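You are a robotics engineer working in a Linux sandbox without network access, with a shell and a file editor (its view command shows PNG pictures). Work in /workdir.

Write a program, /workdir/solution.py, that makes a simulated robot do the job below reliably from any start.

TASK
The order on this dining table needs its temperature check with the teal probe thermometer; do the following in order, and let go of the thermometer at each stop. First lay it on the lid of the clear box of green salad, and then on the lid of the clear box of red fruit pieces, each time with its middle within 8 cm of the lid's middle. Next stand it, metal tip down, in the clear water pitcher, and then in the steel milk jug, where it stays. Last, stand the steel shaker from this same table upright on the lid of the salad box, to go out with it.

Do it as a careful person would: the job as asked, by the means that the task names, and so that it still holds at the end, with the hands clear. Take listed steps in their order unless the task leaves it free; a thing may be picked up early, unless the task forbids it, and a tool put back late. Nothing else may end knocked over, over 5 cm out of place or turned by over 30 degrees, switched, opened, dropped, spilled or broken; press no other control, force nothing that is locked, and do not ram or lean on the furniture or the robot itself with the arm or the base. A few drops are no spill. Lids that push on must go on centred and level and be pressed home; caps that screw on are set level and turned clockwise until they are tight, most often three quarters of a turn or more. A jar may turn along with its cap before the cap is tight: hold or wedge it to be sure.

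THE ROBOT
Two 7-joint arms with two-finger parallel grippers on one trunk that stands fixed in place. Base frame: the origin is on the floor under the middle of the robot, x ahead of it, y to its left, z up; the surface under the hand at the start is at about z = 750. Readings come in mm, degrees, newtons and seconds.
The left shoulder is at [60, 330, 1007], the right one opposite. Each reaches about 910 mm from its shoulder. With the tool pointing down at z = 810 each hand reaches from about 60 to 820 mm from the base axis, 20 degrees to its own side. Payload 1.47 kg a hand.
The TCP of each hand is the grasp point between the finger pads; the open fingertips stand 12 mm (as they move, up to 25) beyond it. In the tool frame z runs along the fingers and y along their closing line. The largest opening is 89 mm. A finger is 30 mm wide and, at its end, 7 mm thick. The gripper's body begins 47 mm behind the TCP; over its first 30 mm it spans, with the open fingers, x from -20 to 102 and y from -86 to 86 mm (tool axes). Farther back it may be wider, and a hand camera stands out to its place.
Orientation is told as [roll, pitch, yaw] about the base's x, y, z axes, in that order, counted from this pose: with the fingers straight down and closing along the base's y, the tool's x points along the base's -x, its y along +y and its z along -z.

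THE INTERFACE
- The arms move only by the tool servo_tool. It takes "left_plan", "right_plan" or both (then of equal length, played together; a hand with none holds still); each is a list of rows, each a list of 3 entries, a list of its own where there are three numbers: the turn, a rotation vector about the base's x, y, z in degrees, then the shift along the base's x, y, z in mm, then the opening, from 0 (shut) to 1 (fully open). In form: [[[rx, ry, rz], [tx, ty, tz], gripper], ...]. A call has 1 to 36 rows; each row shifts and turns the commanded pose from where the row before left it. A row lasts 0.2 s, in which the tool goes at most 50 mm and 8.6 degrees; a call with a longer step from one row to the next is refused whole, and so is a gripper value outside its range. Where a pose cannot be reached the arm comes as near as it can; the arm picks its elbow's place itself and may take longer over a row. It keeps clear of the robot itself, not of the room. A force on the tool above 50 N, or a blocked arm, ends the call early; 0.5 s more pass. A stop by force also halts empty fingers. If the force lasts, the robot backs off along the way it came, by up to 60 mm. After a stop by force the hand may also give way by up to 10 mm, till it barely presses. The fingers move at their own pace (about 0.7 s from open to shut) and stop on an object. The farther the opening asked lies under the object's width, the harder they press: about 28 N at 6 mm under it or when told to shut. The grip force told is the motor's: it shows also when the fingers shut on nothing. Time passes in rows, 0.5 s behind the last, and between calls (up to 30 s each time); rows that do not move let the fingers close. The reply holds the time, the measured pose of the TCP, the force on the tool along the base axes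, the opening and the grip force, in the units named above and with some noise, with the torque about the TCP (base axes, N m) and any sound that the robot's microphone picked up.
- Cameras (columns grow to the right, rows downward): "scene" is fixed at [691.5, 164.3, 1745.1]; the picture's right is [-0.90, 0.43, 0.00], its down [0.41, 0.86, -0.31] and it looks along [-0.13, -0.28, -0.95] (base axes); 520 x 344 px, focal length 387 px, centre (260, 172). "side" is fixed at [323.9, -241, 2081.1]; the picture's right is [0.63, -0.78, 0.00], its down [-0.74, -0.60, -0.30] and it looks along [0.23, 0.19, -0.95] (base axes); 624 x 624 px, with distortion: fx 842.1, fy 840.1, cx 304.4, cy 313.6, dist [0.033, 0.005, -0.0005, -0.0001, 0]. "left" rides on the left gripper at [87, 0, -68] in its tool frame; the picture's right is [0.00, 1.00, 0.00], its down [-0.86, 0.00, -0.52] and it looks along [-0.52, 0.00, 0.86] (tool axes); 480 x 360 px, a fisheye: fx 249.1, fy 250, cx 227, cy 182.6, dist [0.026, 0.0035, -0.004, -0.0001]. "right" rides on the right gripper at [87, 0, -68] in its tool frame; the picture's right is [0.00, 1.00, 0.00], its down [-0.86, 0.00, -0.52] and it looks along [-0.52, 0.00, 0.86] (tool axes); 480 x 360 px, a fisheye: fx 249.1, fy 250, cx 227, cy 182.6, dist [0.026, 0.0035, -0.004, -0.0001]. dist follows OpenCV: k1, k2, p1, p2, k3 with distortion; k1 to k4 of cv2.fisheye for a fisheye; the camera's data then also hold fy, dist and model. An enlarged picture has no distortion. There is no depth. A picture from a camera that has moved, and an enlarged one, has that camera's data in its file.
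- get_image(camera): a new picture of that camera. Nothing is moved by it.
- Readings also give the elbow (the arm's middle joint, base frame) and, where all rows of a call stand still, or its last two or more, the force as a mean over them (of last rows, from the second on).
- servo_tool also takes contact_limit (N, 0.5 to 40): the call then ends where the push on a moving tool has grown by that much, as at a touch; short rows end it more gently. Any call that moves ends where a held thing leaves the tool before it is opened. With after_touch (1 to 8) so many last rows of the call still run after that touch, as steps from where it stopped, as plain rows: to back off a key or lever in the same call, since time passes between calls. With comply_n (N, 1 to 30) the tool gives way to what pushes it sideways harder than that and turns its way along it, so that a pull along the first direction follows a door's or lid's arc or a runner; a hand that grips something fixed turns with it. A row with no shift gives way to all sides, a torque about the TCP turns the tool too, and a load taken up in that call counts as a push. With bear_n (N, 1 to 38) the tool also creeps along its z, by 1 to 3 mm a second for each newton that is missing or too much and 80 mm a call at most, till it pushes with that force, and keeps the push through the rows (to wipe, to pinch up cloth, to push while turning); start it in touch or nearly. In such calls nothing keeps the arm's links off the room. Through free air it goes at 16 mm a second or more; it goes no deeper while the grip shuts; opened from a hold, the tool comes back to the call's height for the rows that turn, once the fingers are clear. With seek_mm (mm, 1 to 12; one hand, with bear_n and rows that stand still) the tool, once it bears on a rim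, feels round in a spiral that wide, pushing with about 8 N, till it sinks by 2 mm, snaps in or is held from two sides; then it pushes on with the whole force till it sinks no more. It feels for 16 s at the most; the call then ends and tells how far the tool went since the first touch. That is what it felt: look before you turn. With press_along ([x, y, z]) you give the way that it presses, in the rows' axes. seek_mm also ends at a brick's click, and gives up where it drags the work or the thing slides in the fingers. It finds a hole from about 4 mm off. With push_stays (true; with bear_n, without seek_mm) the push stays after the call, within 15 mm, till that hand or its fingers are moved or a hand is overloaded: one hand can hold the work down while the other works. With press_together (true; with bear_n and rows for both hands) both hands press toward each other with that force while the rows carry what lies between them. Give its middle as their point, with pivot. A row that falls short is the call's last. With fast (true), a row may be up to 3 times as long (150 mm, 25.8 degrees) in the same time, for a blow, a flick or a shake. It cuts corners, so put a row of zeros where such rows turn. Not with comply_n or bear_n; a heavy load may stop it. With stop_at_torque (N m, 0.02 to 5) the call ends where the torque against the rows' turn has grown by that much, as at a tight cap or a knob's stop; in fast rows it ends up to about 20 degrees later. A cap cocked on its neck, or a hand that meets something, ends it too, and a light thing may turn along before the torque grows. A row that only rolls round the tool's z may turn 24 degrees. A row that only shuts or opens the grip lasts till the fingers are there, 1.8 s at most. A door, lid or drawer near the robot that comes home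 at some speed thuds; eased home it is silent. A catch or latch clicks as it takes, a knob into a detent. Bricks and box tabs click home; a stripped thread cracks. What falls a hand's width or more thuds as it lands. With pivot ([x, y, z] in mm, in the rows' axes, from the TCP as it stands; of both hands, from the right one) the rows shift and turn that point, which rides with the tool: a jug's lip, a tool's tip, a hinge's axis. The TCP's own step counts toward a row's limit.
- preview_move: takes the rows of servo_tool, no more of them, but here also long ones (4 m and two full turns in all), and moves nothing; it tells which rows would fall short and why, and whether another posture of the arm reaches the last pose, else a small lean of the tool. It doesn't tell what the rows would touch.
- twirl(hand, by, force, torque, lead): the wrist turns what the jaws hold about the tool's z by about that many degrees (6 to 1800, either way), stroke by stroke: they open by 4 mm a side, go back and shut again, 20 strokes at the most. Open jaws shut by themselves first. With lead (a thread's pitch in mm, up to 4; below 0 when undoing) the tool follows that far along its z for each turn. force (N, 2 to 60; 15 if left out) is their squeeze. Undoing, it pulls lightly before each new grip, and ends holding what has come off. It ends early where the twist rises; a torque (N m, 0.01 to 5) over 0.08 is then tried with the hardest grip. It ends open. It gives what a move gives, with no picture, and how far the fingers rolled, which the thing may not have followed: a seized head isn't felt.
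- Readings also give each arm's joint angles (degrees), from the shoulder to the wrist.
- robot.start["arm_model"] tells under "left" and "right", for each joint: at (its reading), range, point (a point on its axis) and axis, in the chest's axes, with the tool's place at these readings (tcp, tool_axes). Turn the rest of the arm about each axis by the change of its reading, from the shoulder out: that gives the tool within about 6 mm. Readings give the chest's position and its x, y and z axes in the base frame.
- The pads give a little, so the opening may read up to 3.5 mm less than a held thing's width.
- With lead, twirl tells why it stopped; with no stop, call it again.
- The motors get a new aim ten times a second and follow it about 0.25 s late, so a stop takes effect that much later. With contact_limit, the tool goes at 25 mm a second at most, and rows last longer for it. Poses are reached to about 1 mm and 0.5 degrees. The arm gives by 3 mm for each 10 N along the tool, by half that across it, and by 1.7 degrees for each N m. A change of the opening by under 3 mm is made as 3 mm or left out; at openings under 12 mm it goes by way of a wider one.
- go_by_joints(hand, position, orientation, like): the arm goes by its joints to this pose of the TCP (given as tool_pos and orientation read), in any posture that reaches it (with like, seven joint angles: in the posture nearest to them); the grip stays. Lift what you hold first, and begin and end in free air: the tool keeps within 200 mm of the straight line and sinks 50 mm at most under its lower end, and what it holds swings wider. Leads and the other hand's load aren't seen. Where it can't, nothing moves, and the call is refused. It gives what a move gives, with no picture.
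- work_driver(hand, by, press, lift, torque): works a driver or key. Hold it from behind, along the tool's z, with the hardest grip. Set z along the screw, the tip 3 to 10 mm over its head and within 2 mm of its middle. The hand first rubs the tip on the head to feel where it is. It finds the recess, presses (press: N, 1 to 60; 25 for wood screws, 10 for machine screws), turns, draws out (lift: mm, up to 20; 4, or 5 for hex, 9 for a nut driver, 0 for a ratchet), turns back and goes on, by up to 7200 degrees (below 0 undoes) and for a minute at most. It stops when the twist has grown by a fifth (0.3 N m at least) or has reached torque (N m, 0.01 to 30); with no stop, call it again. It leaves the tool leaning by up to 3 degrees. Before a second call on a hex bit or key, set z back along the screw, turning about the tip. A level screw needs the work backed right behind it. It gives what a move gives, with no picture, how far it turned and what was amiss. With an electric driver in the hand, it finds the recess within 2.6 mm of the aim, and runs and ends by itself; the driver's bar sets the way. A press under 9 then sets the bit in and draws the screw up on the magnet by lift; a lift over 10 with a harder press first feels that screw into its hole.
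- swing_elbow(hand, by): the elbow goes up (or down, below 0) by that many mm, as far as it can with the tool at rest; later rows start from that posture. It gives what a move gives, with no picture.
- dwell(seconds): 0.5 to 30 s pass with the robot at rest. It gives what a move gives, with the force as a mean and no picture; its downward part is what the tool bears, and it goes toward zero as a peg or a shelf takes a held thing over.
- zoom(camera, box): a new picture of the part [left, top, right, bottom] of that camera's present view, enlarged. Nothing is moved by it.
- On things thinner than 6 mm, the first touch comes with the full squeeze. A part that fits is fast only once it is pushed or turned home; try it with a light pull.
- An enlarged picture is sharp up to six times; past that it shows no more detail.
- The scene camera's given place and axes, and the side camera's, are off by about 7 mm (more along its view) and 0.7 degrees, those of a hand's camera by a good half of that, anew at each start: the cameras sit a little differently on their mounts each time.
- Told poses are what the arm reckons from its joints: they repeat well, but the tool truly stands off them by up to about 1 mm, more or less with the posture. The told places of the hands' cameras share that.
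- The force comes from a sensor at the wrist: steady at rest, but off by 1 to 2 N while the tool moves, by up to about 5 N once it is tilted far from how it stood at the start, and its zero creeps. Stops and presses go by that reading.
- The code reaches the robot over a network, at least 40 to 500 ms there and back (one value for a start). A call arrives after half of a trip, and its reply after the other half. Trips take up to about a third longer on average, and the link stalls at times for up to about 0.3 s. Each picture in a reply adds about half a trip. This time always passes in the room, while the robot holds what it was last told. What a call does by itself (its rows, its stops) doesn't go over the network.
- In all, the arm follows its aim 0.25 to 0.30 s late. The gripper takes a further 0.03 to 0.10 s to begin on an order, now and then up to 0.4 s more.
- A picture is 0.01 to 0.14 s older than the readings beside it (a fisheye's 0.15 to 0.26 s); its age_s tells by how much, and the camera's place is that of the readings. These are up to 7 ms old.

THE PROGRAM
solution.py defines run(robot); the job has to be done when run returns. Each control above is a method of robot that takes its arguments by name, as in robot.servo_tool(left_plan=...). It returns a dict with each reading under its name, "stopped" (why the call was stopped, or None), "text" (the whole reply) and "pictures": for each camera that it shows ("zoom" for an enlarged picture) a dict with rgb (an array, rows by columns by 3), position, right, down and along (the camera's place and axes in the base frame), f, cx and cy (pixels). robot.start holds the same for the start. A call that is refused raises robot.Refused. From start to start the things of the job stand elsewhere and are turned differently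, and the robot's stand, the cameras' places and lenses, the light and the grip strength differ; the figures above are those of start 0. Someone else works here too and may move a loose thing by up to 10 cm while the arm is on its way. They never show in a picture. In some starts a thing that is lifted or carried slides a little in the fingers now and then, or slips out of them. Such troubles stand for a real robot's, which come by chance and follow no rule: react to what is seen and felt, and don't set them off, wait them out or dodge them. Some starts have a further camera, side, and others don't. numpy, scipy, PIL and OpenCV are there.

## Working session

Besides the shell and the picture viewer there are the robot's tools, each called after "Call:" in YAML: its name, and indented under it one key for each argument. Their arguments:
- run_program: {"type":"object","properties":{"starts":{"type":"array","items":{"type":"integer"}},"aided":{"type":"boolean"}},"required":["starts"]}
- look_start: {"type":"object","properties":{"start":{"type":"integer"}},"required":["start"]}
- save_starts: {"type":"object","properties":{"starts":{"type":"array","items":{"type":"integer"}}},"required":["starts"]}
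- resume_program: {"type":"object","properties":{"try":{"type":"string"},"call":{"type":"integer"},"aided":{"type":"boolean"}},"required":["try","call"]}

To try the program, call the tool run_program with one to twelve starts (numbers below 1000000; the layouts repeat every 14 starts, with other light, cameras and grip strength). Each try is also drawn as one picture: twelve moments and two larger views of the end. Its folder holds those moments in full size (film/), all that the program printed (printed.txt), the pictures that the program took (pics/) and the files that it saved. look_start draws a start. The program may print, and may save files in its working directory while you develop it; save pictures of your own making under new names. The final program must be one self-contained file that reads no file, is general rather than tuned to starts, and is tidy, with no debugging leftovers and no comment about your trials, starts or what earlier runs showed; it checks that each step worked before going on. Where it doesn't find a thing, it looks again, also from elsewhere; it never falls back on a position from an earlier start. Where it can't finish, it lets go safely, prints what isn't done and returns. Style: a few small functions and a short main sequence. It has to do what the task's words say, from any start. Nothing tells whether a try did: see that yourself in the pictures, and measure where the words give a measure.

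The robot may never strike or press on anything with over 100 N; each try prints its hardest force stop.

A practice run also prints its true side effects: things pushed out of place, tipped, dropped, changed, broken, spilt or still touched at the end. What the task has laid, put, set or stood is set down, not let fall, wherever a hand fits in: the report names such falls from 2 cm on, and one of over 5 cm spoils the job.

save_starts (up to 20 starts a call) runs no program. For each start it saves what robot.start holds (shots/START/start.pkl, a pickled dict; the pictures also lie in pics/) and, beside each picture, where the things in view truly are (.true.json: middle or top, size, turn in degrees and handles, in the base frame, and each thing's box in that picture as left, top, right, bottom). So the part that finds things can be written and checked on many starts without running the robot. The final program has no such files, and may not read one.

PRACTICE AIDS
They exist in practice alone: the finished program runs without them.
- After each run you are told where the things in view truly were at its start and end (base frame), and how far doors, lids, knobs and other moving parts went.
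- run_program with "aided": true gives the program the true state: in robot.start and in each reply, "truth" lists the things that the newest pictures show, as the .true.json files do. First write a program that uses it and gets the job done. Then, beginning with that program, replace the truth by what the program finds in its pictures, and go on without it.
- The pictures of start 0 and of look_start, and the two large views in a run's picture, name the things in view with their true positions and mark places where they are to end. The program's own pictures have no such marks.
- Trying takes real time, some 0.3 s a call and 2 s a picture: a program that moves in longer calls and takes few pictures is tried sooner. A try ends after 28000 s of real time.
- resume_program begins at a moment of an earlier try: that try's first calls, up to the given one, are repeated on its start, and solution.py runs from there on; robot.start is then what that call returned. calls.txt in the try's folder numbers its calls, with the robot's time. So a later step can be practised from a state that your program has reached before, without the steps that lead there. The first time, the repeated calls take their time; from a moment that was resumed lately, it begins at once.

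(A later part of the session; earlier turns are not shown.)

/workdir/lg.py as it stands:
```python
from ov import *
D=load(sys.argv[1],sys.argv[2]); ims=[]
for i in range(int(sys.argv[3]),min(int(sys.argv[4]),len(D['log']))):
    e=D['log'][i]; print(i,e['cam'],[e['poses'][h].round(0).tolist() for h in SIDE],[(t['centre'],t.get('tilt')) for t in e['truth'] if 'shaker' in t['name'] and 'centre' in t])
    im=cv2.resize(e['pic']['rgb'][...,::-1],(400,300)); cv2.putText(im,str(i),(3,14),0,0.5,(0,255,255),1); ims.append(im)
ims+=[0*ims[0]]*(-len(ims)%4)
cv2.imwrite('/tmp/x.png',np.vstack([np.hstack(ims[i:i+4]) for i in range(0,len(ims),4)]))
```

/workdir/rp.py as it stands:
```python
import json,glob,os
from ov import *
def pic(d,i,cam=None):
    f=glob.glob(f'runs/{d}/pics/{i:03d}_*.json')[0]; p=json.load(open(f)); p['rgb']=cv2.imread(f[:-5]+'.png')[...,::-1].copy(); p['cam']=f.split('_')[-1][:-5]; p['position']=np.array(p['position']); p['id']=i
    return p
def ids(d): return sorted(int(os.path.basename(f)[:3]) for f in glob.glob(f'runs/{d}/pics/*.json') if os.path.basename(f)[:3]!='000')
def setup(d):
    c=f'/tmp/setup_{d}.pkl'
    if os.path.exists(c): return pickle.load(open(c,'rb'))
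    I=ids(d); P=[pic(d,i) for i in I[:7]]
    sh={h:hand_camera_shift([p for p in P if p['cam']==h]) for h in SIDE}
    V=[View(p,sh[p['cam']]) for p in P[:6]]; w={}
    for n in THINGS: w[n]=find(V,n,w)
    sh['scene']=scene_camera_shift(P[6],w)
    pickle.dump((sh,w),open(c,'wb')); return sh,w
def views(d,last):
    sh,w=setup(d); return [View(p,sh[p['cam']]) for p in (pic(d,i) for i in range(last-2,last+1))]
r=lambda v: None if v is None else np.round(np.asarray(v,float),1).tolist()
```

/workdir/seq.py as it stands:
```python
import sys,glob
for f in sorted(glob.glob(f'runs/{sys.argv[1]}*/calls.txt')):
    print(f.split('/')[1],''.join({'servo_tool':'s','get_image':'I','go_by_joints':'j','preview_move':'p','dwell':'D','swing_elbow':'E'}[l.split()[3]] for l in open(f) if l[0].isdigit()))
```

```bash
cd /workdir && sed -n 255,560p main.py
```

```text
    start = shifts[np.argmax(rate(shifts))]
    return start + climb(lambda d: rate(start + d), [step, step, 2 * step])


def hand_camera_shift(pictures):
    """From the open fingers, which stay dark in the brightest of several pictures. The hand stands at pose zero."""
    ahead, right = unit(np.array([-0.5175, 0, -0.8557])), np.array([0, -1.0, 0])
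    view = View(dict(pictures[0], rgb=np.max([p["rgb"] for p in pictures], 0), position=np.array([86.5, 0, 68]),
                     right=right, down=np.cross(ahead, right), along=ahead))
    return camera_shift(view, lambda moves: view.edge_match(FINGERS, moves), 1.0)


def scene_camera_shift(picture, world):
    view = View(picture)
    return camera_shift(view, lambda moves: sum(view.match(name, at + moves) for name, at in world.items()), 3.5)


def leaning_in(vessel, at):
    """Poses of a thermometer that leans on the rim, with its tip on the bottom or caught higher up on the far wall."""
    caught, radius = at * [1, 1, 1, 0, 0] + grid([0], [0], [6], range(0, 360, 10), range(40, 65, 6)), VESSEL[vessel][1] - 2
    caught[:, :2] -= radius * heading(caught[:, 3])
    caught = compose(caught, np.outer(2 * radius / heading(caught[:, 4])[:, 1] - TIP, [0, 0, 1, 0, 0]))
    return np.vstack([spots(PROBE, vessel, at, 3)[:36], caught])


def guesses(name, world, span):
    """The poses in which a thing might rest: anywhere on the table, or within span of where it was."""
    step = 5 if name in (PITCHER, JUG, SHAKER) else 10
    xs, ys = range(230, 1020, step), range(-470, 471, step)
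    near, tops = range(-50, 51, step), {n: at * [1, 1, 1, 0, 0] for n, at in world.items()}
    boxes, vessels, in_the_way = [b for b in (SALAD, FRUIT) if b in world], [v for v in VESSEL if v in world], []
    if name == PROBE:
        on_rim = grid(near, near, [REST[name]], range(0, 180, 20), [90])
        poses = np.vstack([grid(xs, ys, [TABLE + 10, TABLE + 40, LID + 10], range(0, 180, 20), [90])] +
                          [tops[v] + on_rim for v in vessels] + [leaning_in(v, world[v]) for v in vessels])
    elif name in (SHAKER, TOPPLED):
        turns = ([0], [0]) if name == SHAKER else (range(0, 360, 15), [90])
        on_lid, in_the_way = grid(near, near, [REST[name]], *turns), vessels
        poses = np.vstack([grid(xs, ys, [TABLE + REST[name]], *turns)] + [tops[b] + on_lid for b in boxes])
    else:
        poses = grid(xs, ys, *(([TABLE + VESSEL[name][2]], [0]) if name in VESSEL else ([LID], [0, 30, 60])), [0])
        in_the_way = set(boxes + vessels) - {name}
    for other in in_the_way:
        poses = poses[apart(poses, world[other]) > 85]
    return poses[apart(poses, world[name]) < span] if span else poses


def grounded(pose):
    """A tilted thermometer's pose at the height where its lower end is on the table."""
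    low = np.minimum(along(pose, TIP)[..., 2:3] - 5, along(pose, -50)[..., 2:3] - 10)
    return pose + (TABLE - low) * [0, 0, 1, 0, 0]


def refine(views, shape, pose, spread, settle=np.asarray):
    return settle(compose(pose, climb(lambda d: total(views, View.match, shape, settle(compose(pose, d))), spread)))


def fit_lying(views, shape, guess):
    """A thermometer near the guess: flat on the table, a lid or a rim, or leaning with one end on the table."""
    flat = refine(views, shape, raised(guess, REST[shape] - REST[PROBE]), [0, 5, 6, 10, 0])
    ends = [refine(views, shape, flat + [0, 0, 0, turn, 0], [0, 3, 3, 3, 0]) for turn in (0, 180)]
    flat = ends[np.argmax(total(views, View.stem_match, shape, ends))]
    leaning = refine(views, shape, flat, [8, 2, 4, 2, 10])
    level, tilted = total(views, View.match, shape, [flat, leaning])
    if abs(leaning[4] - 90) > 9 and abs(leaning - grounded(leaning))[2] < 12 and tilted > 1.3 * level:
        return leaning
    support = guess[2] - REST[PROBE] if guess[2] > LID else TABLE
    return refine(views, shape, raised(flat, support + REST[shape] - flat[2]), [0, 2, 2, 1, 0])


def fit(views, shape, guess):
    """The pose near the guess that suits the views best."""
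    if shape in VESSEL:
        turned = refine(views, shape, guess, [3, 3, 0, 0, 0]) + grid([0], [0], [0], range(0, 360, 2), [0])
        return turned[np.argmax(total(views, View.edge_match, HANDLE, turned))]
    if shape == TOPPLED:
        return refine(views, shape, guess, [0, 6, 6, 10, 0])
    if shape not in SHAPES[PROBE]:
        return refine(views, shape, guess, [6, 6, 0, 0 if shape == SHAKER else 15, 0])
    if not stands(guess):
        return fit_lying(views, shape, guess)
    if is_caught(guess):
        return refine(views, shape, refine(views, shape, guess, [5, 6, 6, 8, 4]), [2, 2, 2, 2, 2])
    return refine(views, shape, refine(views, shape, guess, [4, 6, 0, 8, 2], grounded), [2, 2, 0, 2, 1], grounded)


def find(views, name, world, span=None, least=SURE):
    """The pose of a thing, or None if the views don't show it well enough."""
    poses, best, evidence = guesses(name, world, span), None, least[name]
    if name in (SHAKER, TOPPLED):  # many things are dark, and their chance matches add up over the views
        evidence *= np.sqrt(len(views))
    if name in COLOURED:
        colour = total(views, View.colour_match, name, poses)
        poses = poses[np.argsort(colour)[-2000:]]
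    scores = np.max([total(views, View.match, shape, poses) for shape in SHAPES[name]], 0)
    for favour in (0, 0, 0, 0, 0.6):  # in the last round for upright poses, which a vessel half hides
        guess = poses[np.argmax(scores + favour * stands(poses))]
        scores[np.linalg.norm((poses - guess) * [1, 1, 1, 0, 1], axis=1) < 25] = -1
        for shape in SHAPES[name]:
            pose = fit(views, shape, guess)
            unusual = name == PROBE and (is_caught(guess) or not stands(guess) and pose[4] != 90)
            score = total(views, View.match, shape, pose)[0] * (0.8 if unusual else 1)
            if score > evidence:
                best, evidence = pose, score
    if best is None and name == SHAKER and least is SURE:
        return find(views, TOPPLED, world)
    return best


# ---------------------------------------------------------------- planning

def fingertip(width):
    """How far the fingers reach past the grasp point at this opening."""
    return 25 - 13 * ((width - 15) / 74) ** 2


def hand_balls(width):
    t, y = fingertip(width), width / 2
    pair = [(x, y + 5, t - 6, 7) for x in (-9, 9)] + [(x, y + 7, t - z, 8) for x in (-8, 8) for z in (18, 32)]
    pair += [(0, y + 10, t - 46, 16), (0, 41 + 0.37 * width, t - 74, 13), (0, 27, -72, 28), (0, 22, -110, 35), (0, 15, -148, 40)]
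    single = [(0, 0, -190, 45), (0, 0, -235, 48), (-45, 0, -103, 25), (95, 0, -84, 20), (62, 0, -108, 12)]
    return np.array(pair + [(x, -y, z, r) for x, y, z, r in pair] + single, float)


def posts(world, skip):
    """The things as upright cones: x, y, radius at the foot, radius at the top, height of the top."""
    cones = []
    for name, at in world.items():
        if name in skip:
            continue
        if name in VESSEL:
            cones.append((*at[:2], 58 if name == JUG else VESSEL[name][0], VESSEL[name][1], at[2]))
            cones += [(*(at[:2] + d * heading(at[3])), 14, 14, at[2] - 8) for d in (75, 102)]
        elif name in LOAD:
            cones += [(*p[:2], r, r, p[2] + min(r, 22)) for p, r in zip(place_points(at, LOAD[name][:, :3]), LOAD[name][:, 3])]
        else:
            cones += [(*at[:2], 55, 55, LID)] + [(*(at[:2] + 56 * heading(at[3] + a)), 18, 18, LID) for a in (45, 135, 225, 315)]
    return np.array(cones)


def gap(points, radii, cones):
    """The least room between a set of balls and the cones."""
    x, y, foot, rim, top = cones.T
    p = points[..., None, :]
    out = np.hypot(p[..., 0] - x, p[..., 1] - y) - foot - (rim - foot) * np.clip((p[..., 2] - TABLE) / (top - TABLE), 0, 1)
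    up = p[..., 2] - top
    distance = np.hypot(np.maximum(out, 0), np.maximum(up, 0)) + np.minimum(np.maximum(out, up), 0)
    return (distance.min(-1) - radii).min(-1)


def hand_gap(hand, pose, width, cones):
    balls = hand_balls(width)
    return np.minimum(gap(place_points(pose, balls[:, :3]), balls[:, 3], cones), gap(wrist(hand, pose)[..., None, :], 58, cones))


def load_gap(name, pose, cones):
    return gap(place_points(pose, LOAD[name][:, :3]), LOAD[name][:, 3], cones)


def shoulder(hand):
    return np.array([60.0, 330.0 * SIDE[hand], 1007.0])


def bearing(hand, pose):
    out = pose[..., :2] - shoulder(hand)[:2]
    return np.degrees(np.arctan2(out[..., 1], out[..., 0]))


def unwound(hand, pose):
    """The pose with the azimuth that twists the wrist least."""
    return np.array([*pose[:3], wrap(pose[3], bearing(hand, pose)), pose[4]])


def mirrored(hand, pose):
    return np.array(pose, float) * [1, SIDE[hand], 1, SIDE[hand], 1]


def wrist(hand, pose):
    z, flange = axes(pose)[..., 2], along(pose, -247)[..., :3]
    out = flange - shoulder(hand)
    return flange - 76 * unit(out - z * (out * z).sum(-1, keepdims=True))


def stretch(hand, pose):
    return np.linalg.norm(wrist(hand, pose) - shoulder(hand), axis=-1)


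def overhead(hand, pose, z):
    """The pose raised to z if it is lower, and drawn in as far as the arm's length asks."""
    options = raised(pose, max(z - pose[2], 0)) - np.outer(np.arange(0, 400, 10), [*heading(bearing(hand, pose)), 0, 0, 0])
    return options[np.argmax(stretch(hand, options) <= max(REACH - 20, stretch(hand, pose) + 0.1))]


def merit(hand, pose, room):
    """How good a pose is for the arm, given the room around the hand; -inf where it won't do."""
    reach, twist, tilt = stretch(hand, pose), np.abs(wrap(pose[..., 3] - bearing(hand, pose))), pose[..., 4]
    score = (np.minimum(room, 40) + 2 * np.minimum(room, 15) - 0.6 * np.maximum(reach - 580, 0)
             - 0.2 * np.maximum(300 - reach, 0) - 0.0015 * twist ** 2 - 0.01 * (tilt - 15) ** 2)
    return np.where((room > 2) & (reach > 190) & (reach < REACH) & (twist < 160) & (tilt > -31) & (tilt < 61), score, -np.inf)


def grasps(name, at):
    """Ways to take a thing: its pose, rolled to suit the hand, the hand's pose, and a bonus."""
    if name == SHAKER and stands(at):
        for yaw, tilt in grid(range(0, 360, 15), range(0, 61, 10)):
            yield np.array([*at[:3], yaw, 0]), along(np.array([*at[:3], yaw, tilt]), -2), 0
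        return
    for thing in (at, flipped(at)):
        if name == SHAKER:
            for tilt, offset in grid(range(-30, 31, 15), [0, 44, 88]):
                balanced = offset == 44  # held by an end it swings, which only does for laying it down elsewhere
                if balanced or tilt > -30:
                    yield thing, along(np.array([*along(thing, offset)[:4], tilt]), -8), 0 if balanced else -200
        elif stands(at):
            for turn in range(-90, 91, 10):
                yield thing, along(compose(thing, [0, 0, -38, 0, turn]), -12), -0.2 * abs(turn) - 60 * (abs(turn) > 30)
        else:
            for tilt, offset in grid(range(-10, 51, 5), [-38, -25, -10, 10, 25, 40, 48, 80, 105, 130, 160]):
                (c, s), spot, by_stem = heading(tilt), along(thing, offset), offset > 55
                rise = fingertip(32) * c + 15 * abs(s) - 7
                x, y = spot[:2] - 0.5 * (rise - 3) * s / c * heading(thing[3])
                yield thing, np.array([x, y, spot[2] + rise, thing[3], tilt]), -0.1 * abs(offset - 5) - 200 * by_stem


def spots(name, target, at, margin=18):
    """The poses in which a thing can be left at the target. In a vessel the tip keeps a margin from the wall."""
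    poses = at * [1, 1, 1, 0, 0] + grid([0], [0], [REST[name]], range(0, 360, 10), [0])
    if name == SHAKER:
        return np.vstack([poses, poses + [0, 0, REST[TOPPLED] - REST[SHAKER], 0, 90]]) if target == ASIDE else poses
    if target in VESSEL:
        foot, rim, height = VESSEL[target]
        span, rise = foot - margin + rim - 9, height - 6
        poses[:, :2] += (foot - margin) * heading(poses[:, 3])
        poses[:, 2], poses[:, 4] = TABLE + 5, np.degrees(np.arctan2(span, rise) - np.arcsin(10 / np.hypot(span, rise)))
    poses = along(poses, -TIP) if target in VESSEL else along(poses + [0, 0, 0, 0, 90], -20)
    return np.vstack([poses, flipped(poses)])


def clear_shift(name, pose):
    """The straight way from where a thing rests to free air."""
    z, up = axes(pose)[..., 2], np.array([0, 0, 45.0, 0, 0])
    out = np.concatenate([-90 * z[..., :2], np.broadcast_to([182.0, 0, 0], z.shape)], -1)
    standing, lying = (out, up) if name == PROBE else (up, 2 * up)
    return np.where(stands(pose)[..., None], standing, lying)


def approach(hand, grip):
    ready = along(grip, -90)
    return [overhead(hand, ready, 1000), ready, grip]


def free_places(world, name):
    """Some open places on the table, between the other things."""
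    others = np.array([at for n, at in world.items() if n != name])
    places = np.random.default_rng(0).dirichlet(np.full(len(others), 0.5), 60) @ others * [1, 1, 0, 0, 0] + [0, 0, TABLE, 0, 0]
    return places[np.argsort(-gap(places[:, None, :3], 0, posts(world, [name])))[:12]]


def placings(world, hand, name, target, hold):
    """The spots at the target, with their scores for a hand that has the thing at the offset hold."""
    if target == ASIDE:
        goals = np.vstack([spots(name, target, place)[::3] for place in free_places(world, name)])
    else:
        goals = spots(name, target, world[target])
    ends, cones = holding(goals, hold), posts(world, [name] if target in VESSEL else [name, target])
    room = np.min([hand_gap(hand, p, OPEN[name], cones) for p in (ends, along(ends, -60))], 0)
    score = merit(hand, ends, np.minimum(room, load_gap(name, goals, posts(world, [name, target])) + 10))
    score[stretch(hand, ends + clear_shift(name, goals)) > REACH] = -np.inf
    ahead = np.where(goals[:, 4:] < 0, flipped(goals), goals)
    if target in VESSEL:  # lean it so that the grip stands over the middle of the table
        inward = np.mean(list(world.values()), 0)[:2] - world[target][:2]
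        score += 15 * (goals[:, 4] > 0) - 0.04 * heading(ahead[:, 3]) @ inward
    elif name == PROBE and target != SALAD:  # lay it so that it can next be taken by its end and stood up
        near, again = "left" if world[PITCHER][1] > 0 else "right", compose(ahead, [21, 0, -47, 0, -45])
        score += 0.7 * np.maximum(merit(near, again, hand_gap(near, again, OPEN[name], cones)), -50)
    elif target == ASIDE:  # stand the shaker up, or lay it so that it can be stood up next
        again = goals - [0, 0, 0, 0, 30]
        score += np.where(stands(goals), 100, np.maximum(merit(hand, again, hand_gap(hand, again, OPEN[name], cones)), -50))
    return goals, score


def plans(world, name, target):
    """The grasps from which the thing can be put at the target, best first: hand, hand's pose, hold."""
    at, found = world[name], []
    cones = posts(world, [name] + [n for n, top in world.items() if not stands(at) and apart(top, at) < 70 and at[2] > top[2]])
    for hand in SIDE:
        for thing, grip, bonus in grasps(name, at):
            hold, grip = relative(grip, thing), unwound(hand, grip)
            way = line(approach(hand, grip) + [grip + clear_shift(name, thing)], 30)
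            score = bonus + merit(hand, grip, hand_gap(hand, way, OPEN[name], cones).min())
            if np.isfinite(score) and stretch(hand, way).max() < REACH:
                found.append((score + placings(world, hand, name, target, hold)[1].max(), hand, grip, hold))
    return [plan[1:] for plan in sorted(found, key=lambda plan: -plan[0]) if np.isfinite(plan[0])]


def carry_way(world, hand, name, hold, start, hover):
    """The lowest way from start to hover that keeps hand and load clear, else the least tight one, or None."""
    cones = np.vstack([posts(world, [name]), [600, 0, 2000, 2000, TABLE + 1]])
    best, least_lack = None, 12
    for turn_late, up, down in sorted(np.ndindex(2, 9, 9), key=lambda k: (k[0], sum(k))):
        first, last = overhead(hand, start, start[2] + 25 * up), overhead(hand, hover, hover[2] + 25 * down)
        way = [start, first] + [np.array([*last[:3], *first[3:]])] * turn_late + [last, hover]
        path = line(way, 12)
        room = np.minimum(hand_gap(hand, path, 60, cones), load_gap(name, compose(path, hold), cones))
        need = np.min([room[k] - 3 + 0.2 * apart(path, path[k]) for k in (0, -1)], 0)
        lack = max(np.max(np.minimum(need, 25) - room), 0)
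```

Call:
resume_program:
  try: "045_start180"
  call: 53
  aided: true

```text
start 180: the program ran to its end; ended at 218 s after 46 calls; force stops 0; side effects: shaker tipped; shaker was dropped, not set down; picture: runs/046_start180/film.png
truly, at the start (base frame, mm): probe thermometer middle [460.0, -138.0, 760.0], turned -76.0 degrees; salad box middle [639.0, 139.0, 780.0], turned 73.0 degrees; fruit box middle [413.0, 53.0, 780.0], turned -173.0 degrees; water pitcher top [590.0, -250.0, 754.0], turned -100.0 degrees; oregano shaker middle [490.0, 280.0, 815.0], turned 0.0 degrees; water pitcher middle [590.0, -279.0, 830.0], turned 0.0 degrees
truly, at the end (base frame, mm): probe thermometer middle [437.0, -158.0, 760.0], turned -57.0 degrees; salad box middle [639.0, 139.0, 780.0], turned 73.0 degrees; fruit box middle [408.0, 52.0, 780.0], turned -176.0 degrees; oregano shaker middle [621.0, -126.0, 784.0], turned -11.0 degrees; water pitcher middle [590.0, -279.0, 830.0], turned 0.0 degrees
Stopped: I can't get hold of the shaker where it is. Not done: shaker to the salad box
```

```bash
cd /workdir; cat runs/046_start180/notes.txt | cut -c1-220; python lg.py 046 180 0 12
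```

```text
    find salad box [0, 2, 4, 1, 3, 5] [642.2, 138.9, 810.0, 72.9, 0.0] ev [0.64, 0.26, 0.31, 0.42, 0.23, 0.18] err [3.2, -0.1, 0.0, -0.1, 0.0] (0.7s)
    find fruit box [0, 2, 4, 1, 3, 5] [410.1, 53.1, 810.0, 3.6, 0.0] ev [0.64, 0.61, 0.11, 0.51, 0.13, 0.48] err [2.1, 1.1, 0.0, -0.4, 0.0] (0.7s)
    find shaker on its side [0, 2, 4, 1, 3, 5] [630.8, -79.2, 782.0, 259.2, 90.0] ev [0.54, 0.72, 0.34, 0.47, 0.59, 0.38] (2.9s)
    find shaker [0, 2, 4, 1, 3, 5] [630.8, -79.2, 782.0, 259.2, 90.0] ev [0.29, 0.51, 0.55, 0.42, 0.43, 0.78] err [9.8, 46.8, -46.0, 0.0, -3.0] BAD (3.8s)
    find water pitcher [0, 2, 4, 1, 3, 5] [592.2, -248.5, 910.0, 270.0, 0.0] ev [0.49, 0.75, 0.55, 0.65, 0.87, 0.63] err [2.2, 1.5, 0.0, 0.0, 0.0] (2.0s)
    find milk jug [0, 2, 4, 1, 3, 5] [713.9, -101.1, 900.0, 12.0, 0.0] ev [1.02, 1.38, 0.85, 0.51, 0.67, 0.56] err [0.2, 0.3, 0.0, -0.7, 0.0] (0.9s)
    find thermometer [0, 2, 4, 1, 3, 5] [472.8, -208.8, 760.0, 122.8, 90.0] ev [1.33, 1.01, 1.18, 1.07, 0.76, 1.14] err [1.3, 1.4, 0.0, -0.7, 0.0] (12.2s)
shaker -> salad box: None t=115 (0.0s)
shaker -> table: None t=115 (0.0s)
    find salad box [7, 9, 11, 8, 10, 12] [642.0, 138.5, 810.0, 72.5, 0.0] ev [0.58, 0.25, 0.34, 0.43, 0.27, 0.17] err [3.0, -0.5, 0.0, -0.5, 0.0] (0.7s)
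    find fruit box [7, 9, 11, 8, 10, 12] [410.0, 53.5, 810.0, 3.9, 0.0] ev [0.59, 0.62, 0.12, 0.47, 0.1, 0.46] err [2.0, 1.5, 0.0, -0.1, 0.0] (0.7s)
    find shaker on its side [7, 9, 11, 8, 10, 12] [629.2, -79.9, 782.0, 260.0, 90.0] ev [0.59, 0.67, 0.31, 0.48, 0.58, 0.35] (3.0s)
    find shaker [7, 9, 11, 8, 10, 12] [629.2, -79.9, 782.0, 260.0, 90.0] ev [0.29, 0.44, 0.58, 0.61, 0.45, 0.71] err [8.2, 46.1, -46.0, 0.0, -3.0] BAD (3.9s)
    find water pitcher [7, 9, 11, 8, 10, 12] [592.2, -249.7, 910.0, 270.0, 0.0] ev [0.47, 0.68, 0.56, 0.78, 0.94, 0.58] err [2.2, 0.3, 0.0, 0.0, 0.0] (2.1s)
    find milk jug [7, 9, 11, 8, 10, 12] [714.6, -100.0, 900.0, 10.0, 0.0] ev [0.98, 1.27, 0.72, 0.5, 0.83, 0.72] err [0.9, 1.4, 0.0, -2.7, 0.0] (0.9s)
    find thermometer [7, 9, 11, 8, 10, 12] [472.6, -208.6, 760.0, 122.9, 90.0] ev [1.29, 1.03, 1.24, 1.18, 0.7, 1.15] err [1.2, 1.5, 0.0, -0.6, 0.0] (12.4s)
shaker -> salad box: None t=155 (0.0s)
shaker -> table: None t=155 (0.0s)
    find salad box [14, 16, 18, 15, 17, 19] [641.7, 138.3, 810.0, 72.4, 0.0] ev [0.64, 0.26, 0.34, 0.4, 0.24, 0.16] err [2.7, -0.7, 0.0, -0.6, 0.0] (0.7s)
    find fruit box [14, 16, 18, 15, 17, 19] [407.4, 52.5, 810.0, 4.0, 0.0] ev [0.53, 0.57, 0.1, 0.56, 0.1, 0.64] err [-0.6, 0.5, 0.0, 0.0, 0.0] (0.7s)
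    find shaker on its side [14, 16, 18, 15, 17, 19] [630.6, -79.8, 782.0, 258.5, 90.0] ev [0.57, 0.75, 0.31, 0.4, 0.65, 0.34] (2.9s)
    find shaker [14, 16, 18, 15, 17, 19] [630.6, -79.8, 782.0, 258.5, 90.0] ev [0.31, 0.43, 0.57, 0.54, 0.45, 0.76] err [9.6, 46.2, -46.0, 0.0, -3.0] BAD (3.8s)
    find water pitcher [14, 16, 18, 15, 17, 19] [591.5, -249.3, 910.0, 270.0, 0.0] ev [0.52, 0.73, 0.56, 0.71, 0.93, 0.5] err [1.5, 0.7, 0.0, 0.0, 0.0] (2.0s)
    find milk jug [14, 16, 18, 15, 17, 19] [714.3, -100.1, 900.0, 10.0, 0.0] ev [0.96, 1.34, 0.79, 0.51, 0.79, 0.54] err [0.6, 1.2, 0.0, -2.7, 0.0] (0.8s)
    find thermometer [14, 16, 18, 15, 17, 19] [472.7, -208.7, 760.0, 122.8, 90.0] ev [1.28, 1.0, 1.15, 1.14, 0.8, 1.17] err [1.3, 1.5, 0.0, -0.6, 0.0] (12.0s)
shaker -> salad box: None t=197 (0.0s)
shaker -> table: None t=197 (0.0s)
0 left [[400.0, 200.0, 1160.0, -0.0, 25.0], [400.0, -199.0, 1160.0, -0.0, 25.0]] [([621.0, -126.0, 784.0], 93)]
1 right [[400.0, 200.0, 1160.0, -0.0, 25.0], [400.0, -199.0, 1160.0, -0.0, 25.0]] [([621.0, -126.0, 784.0], 93)]
2 left [[650.0, 171.0, 1130.0, -0.0, 33.0], [651.0, -170.0, 1129.0, 0.0, 33.0]] [([621.0, -126.0, 784.0], 93)]
3 right [[650.0, 171.0, 1130.0, -0.0, 33.0], [651.0, -170.0, 1129.0, 0.0, 33.0]] [([621.0, -126.0, 784.0], 93)]
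4 left [[350.0, 450.0, 1120.0, -50.0, 62.0], [349.0, -450.0, 1120.0, 50.0, 62.0]] [([621.0, -126.0, 784.0], 93)]
5 right [[350.0, 450.0, 1120.0, -50.0, 62.0], [349.0, -450.0, 1120.0, 50.0, 62.0]] [([621.0, -126.0, 784.0], 93)]
6 scene [[350.0, 450.0, 1120.0, -50.0, 62.0], [349.0, -450.0, 1120.0, 50.0, 62.0]] [([621.0, -126.0, 784.0], 93)]
7 left [[400.0, 200.0, 1160.0, -0.0, 25.0], [400.0, -200.0, 1160.0, -0.0, 25.0]] [([621.0, -126.0, 784.0], 93)]
8 right [[400.0, 200.0, 1160.0, -0.0, 25.0], [400.0, -200.0, 1160.0, -0.0, 25.0]] [([621.0, -126.0, 784.0], 93)]
9 left [[649.0, 170.0, 1130.0, -0.0, 33.0], [651.0, -170.0, 1130.0, -0.0, 33.0]] [([621.0, -126.0, 784.0], 93)]
10 right [[649.0, 170.0, 1130.0, -0.0, 33.0], [651.0, -170.0, 1130.0, -0.0, 33.0]] [([621.0, -126.0, 784.0], 93)]
11 left [[350.0, 450.0, 1120.0, -50.0, 62.0], [349.0, -450.0, 1120.0, 50.0, 62.0]] [([621.0, -126.0, 784.0], 93)]
```

View /workdir/runs/046_start180/film.png

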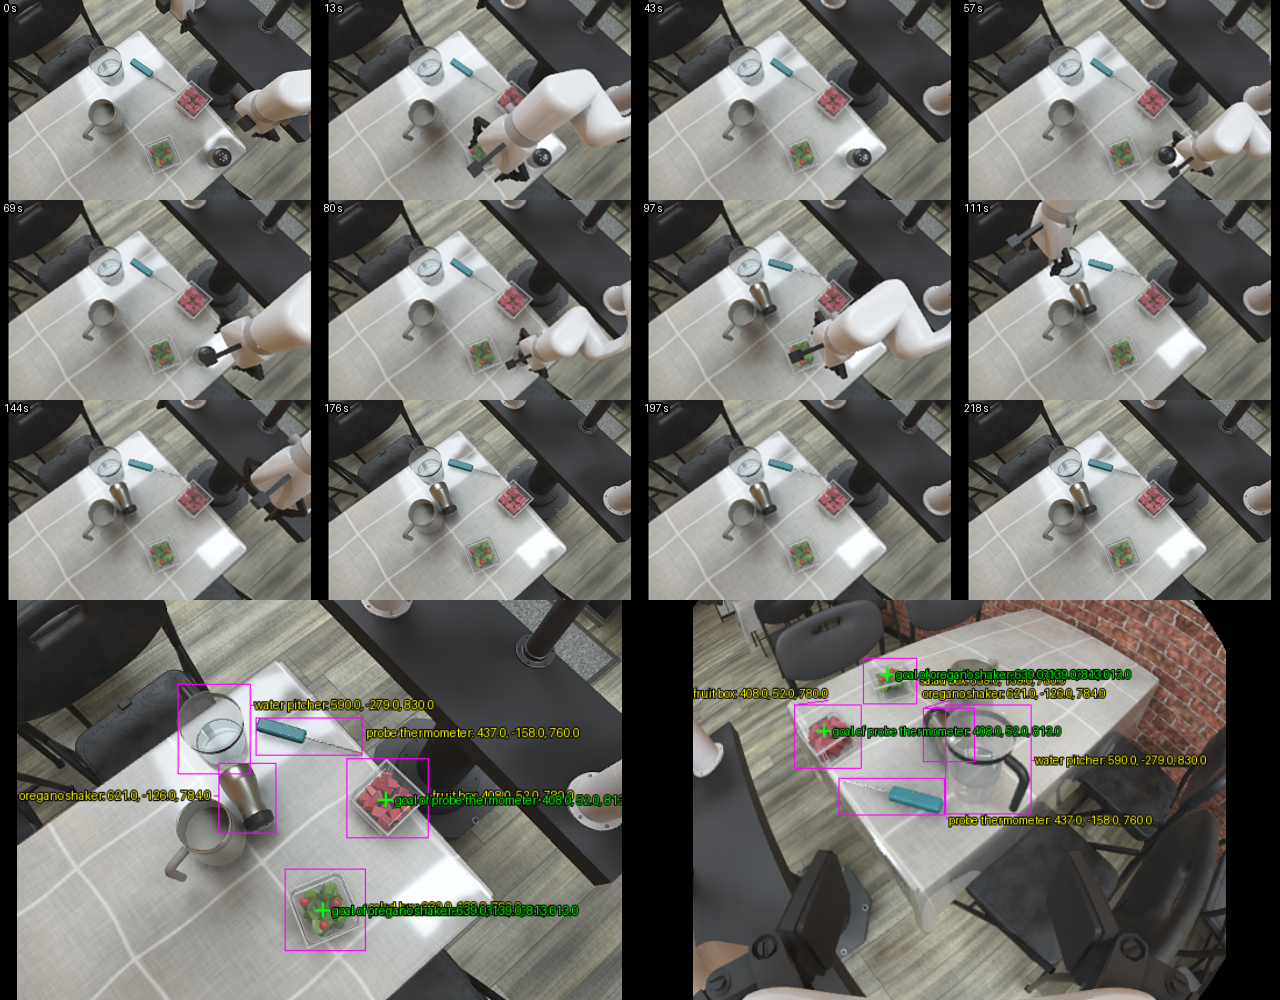

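```bash
cd /workdir && diff main_v35.py main_v36.py; echo ------; diff main_v31.py main_v35.py; cat drop2.py; nproc
```

```text
23c23
< HELD = {PROBE: (1.5, 37.0), SHAKER: (55.0, 69.0)}
---
> HELD = {PROBE: (1.5, 37.0), SHAKER: (55.0, 77.0)}
463,466c463,467
<         if name == SHAKER:  # where it balances; by its cap it swings, so those tilts only serve to lay it elsewhere
<             for tilt in range(-30, 31, 15):
<                 yield thing, along(np.array([*along(thing, 44)[:4], tilt]), -8), 0
<                 yield thing, np.array([*thing[:4], tilt + 15]), -200
---
>         if name == SHAKER:
>             for tilt, offset in grid(range(-30, 31, 15), [0, 44, 88]):
>                 balanced = offset == 44  # held by an end it swings, which only does for laying it down elsewhere
>                 if balanced or tilt > -30:
>                     yield thing, along(np.array([*along(thing, offset)[:4], tilt]), -8), 0 if balanced else -200
763c764
<     grip, out_of_sight = holding(seen, hold), np.linalg.norm(hold[:3]) > 70
---
>     grip, out_of_sight = holding(seen, hold), np.linalg.norm(hold[:3]) > 70 or name == SHAKER and hold[0] < -30
------
165c165
<             TOPPLED: [("dark", disc(20, -5)), ("dark", grid([0], [-45, 45], [-50, -25, 0]))],
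---
>             TOPPLED: [("dark", disc(20, -5)), ("dark", grid([0], [-45, 45], [-20, 0, 20]))],
463,465c463,466
<         if name == SHAKER:
<             for tilt in range(-30, 61, 15):
<                 yield thing, np.array([*thing[:4], tilt]), 0
---
>         if name == SHAKER:  # where it balances; by its cap it swings, so those tilts only serve to lay it elsewhere
>             for tilt in range(-30, 31, 15):
>                 yield thing, along(np.array([*along(thing, 44)[:4], tilt]), -8), 0
>                 yield thing, np.array([*thing[:4], tilt + 15]), -200
493c494
<     z = axes(pose)[..., 2]
---
>     z, up = axes(pose)[..., 2], np.array([0, 0, 45.0, 0, 0])
495c496,497
<     return np.where((name == PROBE) & stands(pose)[..., None], out, [0, 0, 45.0, 0, 0])
---
>     standing, lying = (out, up) if name == PROBE else (up, 2 * up)
>     return np.where(stands(pose)[..., None], standing, lying)
738a741,748
> def find_close(views, name, world):
>     """The pose of a thing that a hand is about to take, or None. For a lying shaker the nearest view has to do."""
>     if name == PROBE or stands(world[name]):
>         return find(views, name, world, 150)
>     at = fit(views, TOPPLED, world[name])
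>     return at if is_still_at(min(views, key=lambda view: np.linalg.norm(view.eye - at[:3])), name, at) else None
> 
> 
746c756
<     planned, seen = compose(grip, hold), find(views, name, world, 150)
---
>     planned, seen = compose(grip, hold), find_close(views, name, world)
788,791c798,800
< def seen_hold(rig, views, hand, name, hold):
<     """How the thing sits in the hand: near to how it was taken, unless it has clearly slid."""
<     pose, shape = rig.pose(hand), name if rig.state[hand + "_width"] > 26 else EDGEWISE
<     tail, swing = (STEM, 12) if name == PROBE else (BELLY, 60)
---
> def seen_hold(rig, views, hand, hold):
>     """How the thermometer sits in the hand: near to how it was taken, unless it has clearly slid."""
>     pose, shape = rig.pose(hand), PROBE if rig.state[hand + "_width"] > 26 else EDGEWISE
795c804
<         return sum(view.match(shape, poses) + view.edge_match(tail, poses).clip(0) / 2 for view in views)
---
>         return sum(view.match(shape, poses) + view.edge_match(STEM, poses).clip(0) / 2 for view in views)
797c806
<     holds = hold + grid(range(-12, 13, 4), [0], range(-12, 13, 4), [0], range(-swing, swing + 1, 4))
---
>     holds = hold + grid(range(-12, 13, 4), [0], range(-12, 13, 4), [0], range(-12, 13, 4))
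800,801c809
<     seen = slid if score(slid) > 1.15 * score(same) else same
<     return hold if name == SHAKER and abs(seen[4] - hold[4]) < 8 else seen
---
>     return slid if score(slid) > 1.15 * score(same) else same
805c813
<     """Set the held thing down at the target, or failing that where it was. Tells whether it was left at the target."""
---
>     """Set the held thing down at the target, or else where it was or on the table. Tells whether it is at the target."""
808c816
<         goals, scores = placings(world, hand, name, target, hold)
---
>         goals, scores = placings(world, hand, name, ASIDE if back else target, hold)
810,811c818,819
<         goals = [g for g in goals if all(abs(wrap(g[3] - m[3])) > 25 for m in missed)][:12:2]
<         goal = carry(rig, world, hand, name, hold, [origin] if back else goals)
---
>         goals = [g for g in goals if all(apart(g, m) > 100 or abs(wrap(g[3] - m[3])) > 25 for m in missed)][:12:2]
>         goal = carry(rig, world, hand, name, hold, [origin] * (back and name == PROBE) + goals)
814c822
<             hold = seen_hold(rig, views, hand, name, taken) if stands(goal) else hold
---
>             hold = seen_hold(rig, views, hand, taken) if target in VESSEL else hold


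# ---- practice only: provoked drops
_DR = dict(n=0, rng=None, name=None, shaker=0)
_mv2 = Rig.move
_carry = carry
def carry(rig, world, hand, name, hold, goals):
    _DR["name"] = name
    try: return _carry(rig, world, hand, name, hold, goals)
    finally: _DR["name"] = None
def _move2(self, hand, *way, **k):
    name = _DR["name"]
    if _DR["rng"] is None: _DR["rng"] = np.random.default_rng(int(self.robot.start["pictures"]["scene"]["rgb"].sum()) % 100000 + 1)
    rng = _DR["rng"]
    if name and _DR["n"] < 1:
        _DR["n"] += 1; _DR["shaker"] += name == SHAKER
        rows = self.rows(hand, way, 25); rows = rows[:min(36, rng.integers(2, len(rows) + 1))]
        self.state = self.robot.servo_tool(**{hand + "_plan": rows})
        _note("    DROP", name, _r(self.pose(hand)))
        self.jaws(hand, 88.9); self.robot.dwell(seconds=1); self.jaws(hand, 0)
        return False
    return _mv2(self, hand, *way, **k)
Rig.move = _move2
STEPS = STEPS[4:]
2
```

```bash
cd /workdir && time python verify.py 041; python seq.py 041
```

```text
041_start158 52:salad off 42 z 820 | 78:fruit off 49 z 820 | 110:water tip off 42 z 755 | 139:milk  tip off 46 z 755 | 167:milk  tip off 99 z 825
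041_start159 49:salad off 41 z 820 | 80:fruit off 42 z 820 | 112:water tip off 44 z 755 | 141:milk  tip off 48 z 755 | 183:milk  tip off 48 z 755
041_start160 76:salad off 42 z 820 | 101:fruit off 44 z 820 | 132:water tip off 46 z 755 | 160:milk  tip off 45 z 755 | 187:milk  tip off 52 z 755
041_start161 49:salad off 43 z 820 | 80:fruit off 43 z 820 | 112:water tip off 47 z 755 | 142:milk  tip off 51 z 755 | 170:none
041_start162 51:salad off 42 z 820 | 84:fruit off 42 z 820 | 116:water tip off 45 z 755 | 146:milk  tip off 46 z 755 | 174:milk  tip off 45 z 755
041_start163 50:salad off 43 z 820 | 83:fruit off 44 z 820 | 115:water tip off 43 z 755 | 145:milk  tip off 44 z 755 | 173:milk  tip off 47 z 755
041_start165 49:salad off 43 z 820 | 75:fruit off 43 z 820 | 106:water tip off 50 z 755 | 135:milk  tip off 49 z 755 | 163:milk  tip off 51 z 755
041_start164 49:salad off 42 z 820 | 82:fruit off 44 z 820 | 113:water tip off 45 z 755 | 142:milk  tip off 43 z 755 | 169:milk  tip off 49 z 755
041_start166 50:salad off 42 z 820 | 81:fruit off 42 z 820 | 113:water tip off 47 z 755 | 143:milk  tip off 50 z 755 | 170:milk  tip off 47 z 755
041_start167 49:salad off 42 z 820 | 80:fruit off 43 z 820 | 103:fruit off 42 z 820 | 132:water tip off 47 z 755 | 160:milk  tip off 50 z 755 | 200:milk  tip off 47 z 755
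041_start169 50:salad off 44 z 820 | 76:fruit off 42 z 820 | 107:water tip off 48 z 755 | 136:milk  tip off 40 z 755
041_start168 51:salad off 42 z 820 | 84:fruit off 42 z 820 | 115:water tip off 42 z 755 | 144:milk  tip off 52 z 755 | 172:milk  tip off 50 z 755
041_start158 ssjsjIIjjIIjjIIIjpspssIIIsIsspsIIIssssIIIpssIIIsIsspsIIIssssIIIsjjpspssIIIsIsspsIIIssssIIIsjpspssIIIsIsspsIIIssssIIIsjjpspssIIIsIsspsIIIssssIIIsjIIIIII
041_start159 ssjjIIjjIIjjIIIjpspssIIIsIsspsIIIssssIIIsjpspssIIIsIsspsIIIssssIIIsjjpspssIIIsIsspsIIIssssIIIsjpspssIIIsIsspsIIIssssIIIsjpspssIIIIIIsjjpspssIIIsIsspsIIIssssIIIsjIIIIII
041_start160 ssjsjIIjjIIjjIIIjpspssIIIsIsspsDssIIIsjpspssIIIsIsspsIIIssssIIIpssIIIsIsspsIIIssssIIIsjjpspssIIIsIsspsIIIssssIIIsjpspssIIIsIsspsIIIssssIIIsjpspssIIIsIsspsIIIssssIIIsjIIIIII
041_start161 ssjjIIjjIIjjIIIjpspssIIIsIsspsIIIssssIIIsjpspssIIIsIsspsIIIssssIIIsjjpspssIIIsIsspsIIIssssIIIsjjpspssIIIsIsspsIIIssssIIIsjjpspssIIIsIsspsIIIssssIIIsjIIIIII
041_start162 sssjsjIIjjIIjjIIIjpspssIIIsIsspsIIIssssIIIsjjpspssIIIsIsspsIIIssssIIIsjjpspssIIIsIsspsIIIssssIIIsjjpspssIIIsIsspsIIIssssIIIsjjpspssIIIsIsspsIIIssssIIIsjIIIIII
041_start163 sssjjIIjjIIjjIIIjpspssIIIsIsspsIIIssssIIIsjjpspssIIIsIsspsIIIssssIIIsjjpspssIIIsIsspsIIIssssIIIsjjpspssIIIsIsspsIIIssssIIIsjjpspssIIIsIsspsIIIssssIIIsjIIIIII
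041_start164 ssjjIIjjIIjjIIIjpspssIIIsIsspsIIIssssIIIsjjpspssIIIsIsspsIIIssssIIIsjpspssIIIsIsspsIIIssssIIIsjpspssIIIsIsspsIIIssssIIIsjpspssIIIsIsspsIIIssssIIIsjIIIIII
041_start165 ssjjIIjjIIjjIIIjpspssIIIsIsspsIIIssssIIIpssIIIsIsspsIIIssssIIIsjjpspssIIIsIsspsIIIssssIIIsjpspssIIIsIsspsIIIssssIIIsjjpspssIIIsIsspsIIIssssIIIsjIIIIII
041_start166 sssjjIIjjIIjjIIIjpspssIIIsIsspsIIIssssIIIsjpspssIIIsIsspsIIIssssIIIsjjpspssIIIsIsspsIIIssssIIIsjjpspssIIIsIsspsIIIssssIIIsjpspssIIIsIsspsIIIssssIIIsjIIIIII
041_start167 ssjjIIjjIIjjIIIjpspssIIIsIsspsIIIssssIIIsjpspssIIIsIsspsIIIssssIIIsjjpspssIIIsIssssIIIsjpspssIIIsIsspsIIIssssIIIsjpspssIIIsIsspsIIIssssIIIsjpspssIIIIIIsjpspssIIIsIsspsIIIssssIIIsjIIIIII
041_start168 sssjsjIIjjIIjjIIIjpspssIIIsIsspsIIIssssIIIsjjpspssIIIsIsspsIIIssssIIIsjjpspssIIIsIsspsIIIssssIIIsjpspssIIIsIsspsIIIssssIIIsjjpspssIIIsIsspsIIIssssIIIsjIIIIII
041_start169 sssjjIIjjIIjjIIIpspssIIIsIsspsIIIssssIIIpssIIIsIsspsIIIssssIIIsjjpspssIIIsIsspsIIIssssIIIsjpspssIIIsIsspsIIIssssIIIsjjpspssIIIsIsspsDssIIIssjjIIjjIIjjIIIjpspssIIIIIIsssjjIIjjIIjjIIIjpspssIIIIIIsssjjIIjjIIjjIIIjpspssIIIIIIsssjjIIjjIIjjIIIjpspssIIIIIIsssjjIIjjIIjjIIIjpspssIIIIIIsssjjIIjjIIjjIIIssjjIIjjIIjjIIIjpspssIIIIIIsssjjIIjjIIjjIIIssjjIIjjIIjjIIIjpspssIIIIIIsssjjIIjjIIjjIIIjpspssIIIIIIsjpspssIIIIIIsssjjIIjjIIjjIIIjpspssIIIsIssIIIsssjjIIjjIIjjIIIssjjIIjjIIjjIIIjpspssIIIIIIsssjjIIjjIIjjIIIssjjIIjjIIjjIIIjpspssIIIIIIsssjjIIjjIIjjIII
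real	4m40.183s
user	8m53.702s
sys	0m1.820s
```

```bash
cd /workdir && cp main_v35.py main.py && cp main.py solution.py && python -c "import ast,sys; ast.parse(open('solution.py').read())" && grep -nE "truth|open\(|pickle|imwrite|imread|np\.load|np\.save" solution.py; grep -n "#" solution.py; wc solution.py; md5sum solution.py main_v35.py; python -m pyflakes solution.py 2>&1 | head
```

```text
18:VESSEL = {PITCHER: (52.0, 60.0, 160.0), JUG: (51.0, 49.0, 150.0)}  # radius of foot, radius of rim, height
19:TIP = 180.0  # from the middle of the thermometer's grip to its tip
20:REST = {PROBE: 10.0, EDGEWISE: 16.0, SHAKER: 109.0, TOPPLED: 32.0}  # height of the origin over what the thing rests on
25:        SHAKER: np.array([(0, 0, 0, 33), (0, 0, 45, 33), (0, 0, 80, 40)], float)}  # as balls: x, y, z, radius
28:REACH = 636.0  # from shoulder to wrist
29:STATION = (350, 450, 1120, -50, 62)  # hand poses are the left hand's; the right one mirrors them
38:# ---------------------------------------------------------------- poses
114:# ---------------------------------------------------------------- seeing
162:# A colour with the points that show it, then a colour with the points that should not show it.
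168:SURE = {SALAD: 0.55, FRUIT: 0.55, SHAKER: 0.52, TOPPLED: 0.8, PITCHER: 1.7, JUG: 1.7, PROBE: 0.9}  # least evidence for a find
169:LIKELY = {SALAD: 0.17, FRUIT: 0.45, SHAKER: 0.52, PITCHER: 0.9, JUG: 1.2}  # and for a move, if the old place is bare
344:    if name in (SHAKER, TOPPLED):  # many things are dark, and their chance matches add up over the views
350:    for favour in (0, 0, 0, 0, 0.6):  # in the last round for upright poses, which a vessel half hides
364:# ---------------------------------------------------------------- planning
463:        if name == SHAKER:  # where it balances; by its cap it swings, so those tilts only serve to lay it elsewhere
523:    if target in VESSEL:  # lean it so that the grip stands over the middle of the table
526:    elif name == PROBE and target != SALAD:  # lay it so that it can next be taken by its end and stood up
529:    elif target == ASIDE:  # stand the shaker up, or lay it so that it can be stood up next
573:# ---------------------------------------------------------------- moving
669:# ---------------------------------------------------------------- the job
788:    early = 15 if name == PROBE and stands(goal) else 42  # a thing may hang lower than planned, or meet a vessel's rim
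  893  6079 43693 solution.py
6cdd29cac6f6255fca9bfdb05d69c39d  solution.py
6cdd29cac6f6255fca9bfdb05d69c39d  main_v35.py
python3.13: No module named pyflakes
```

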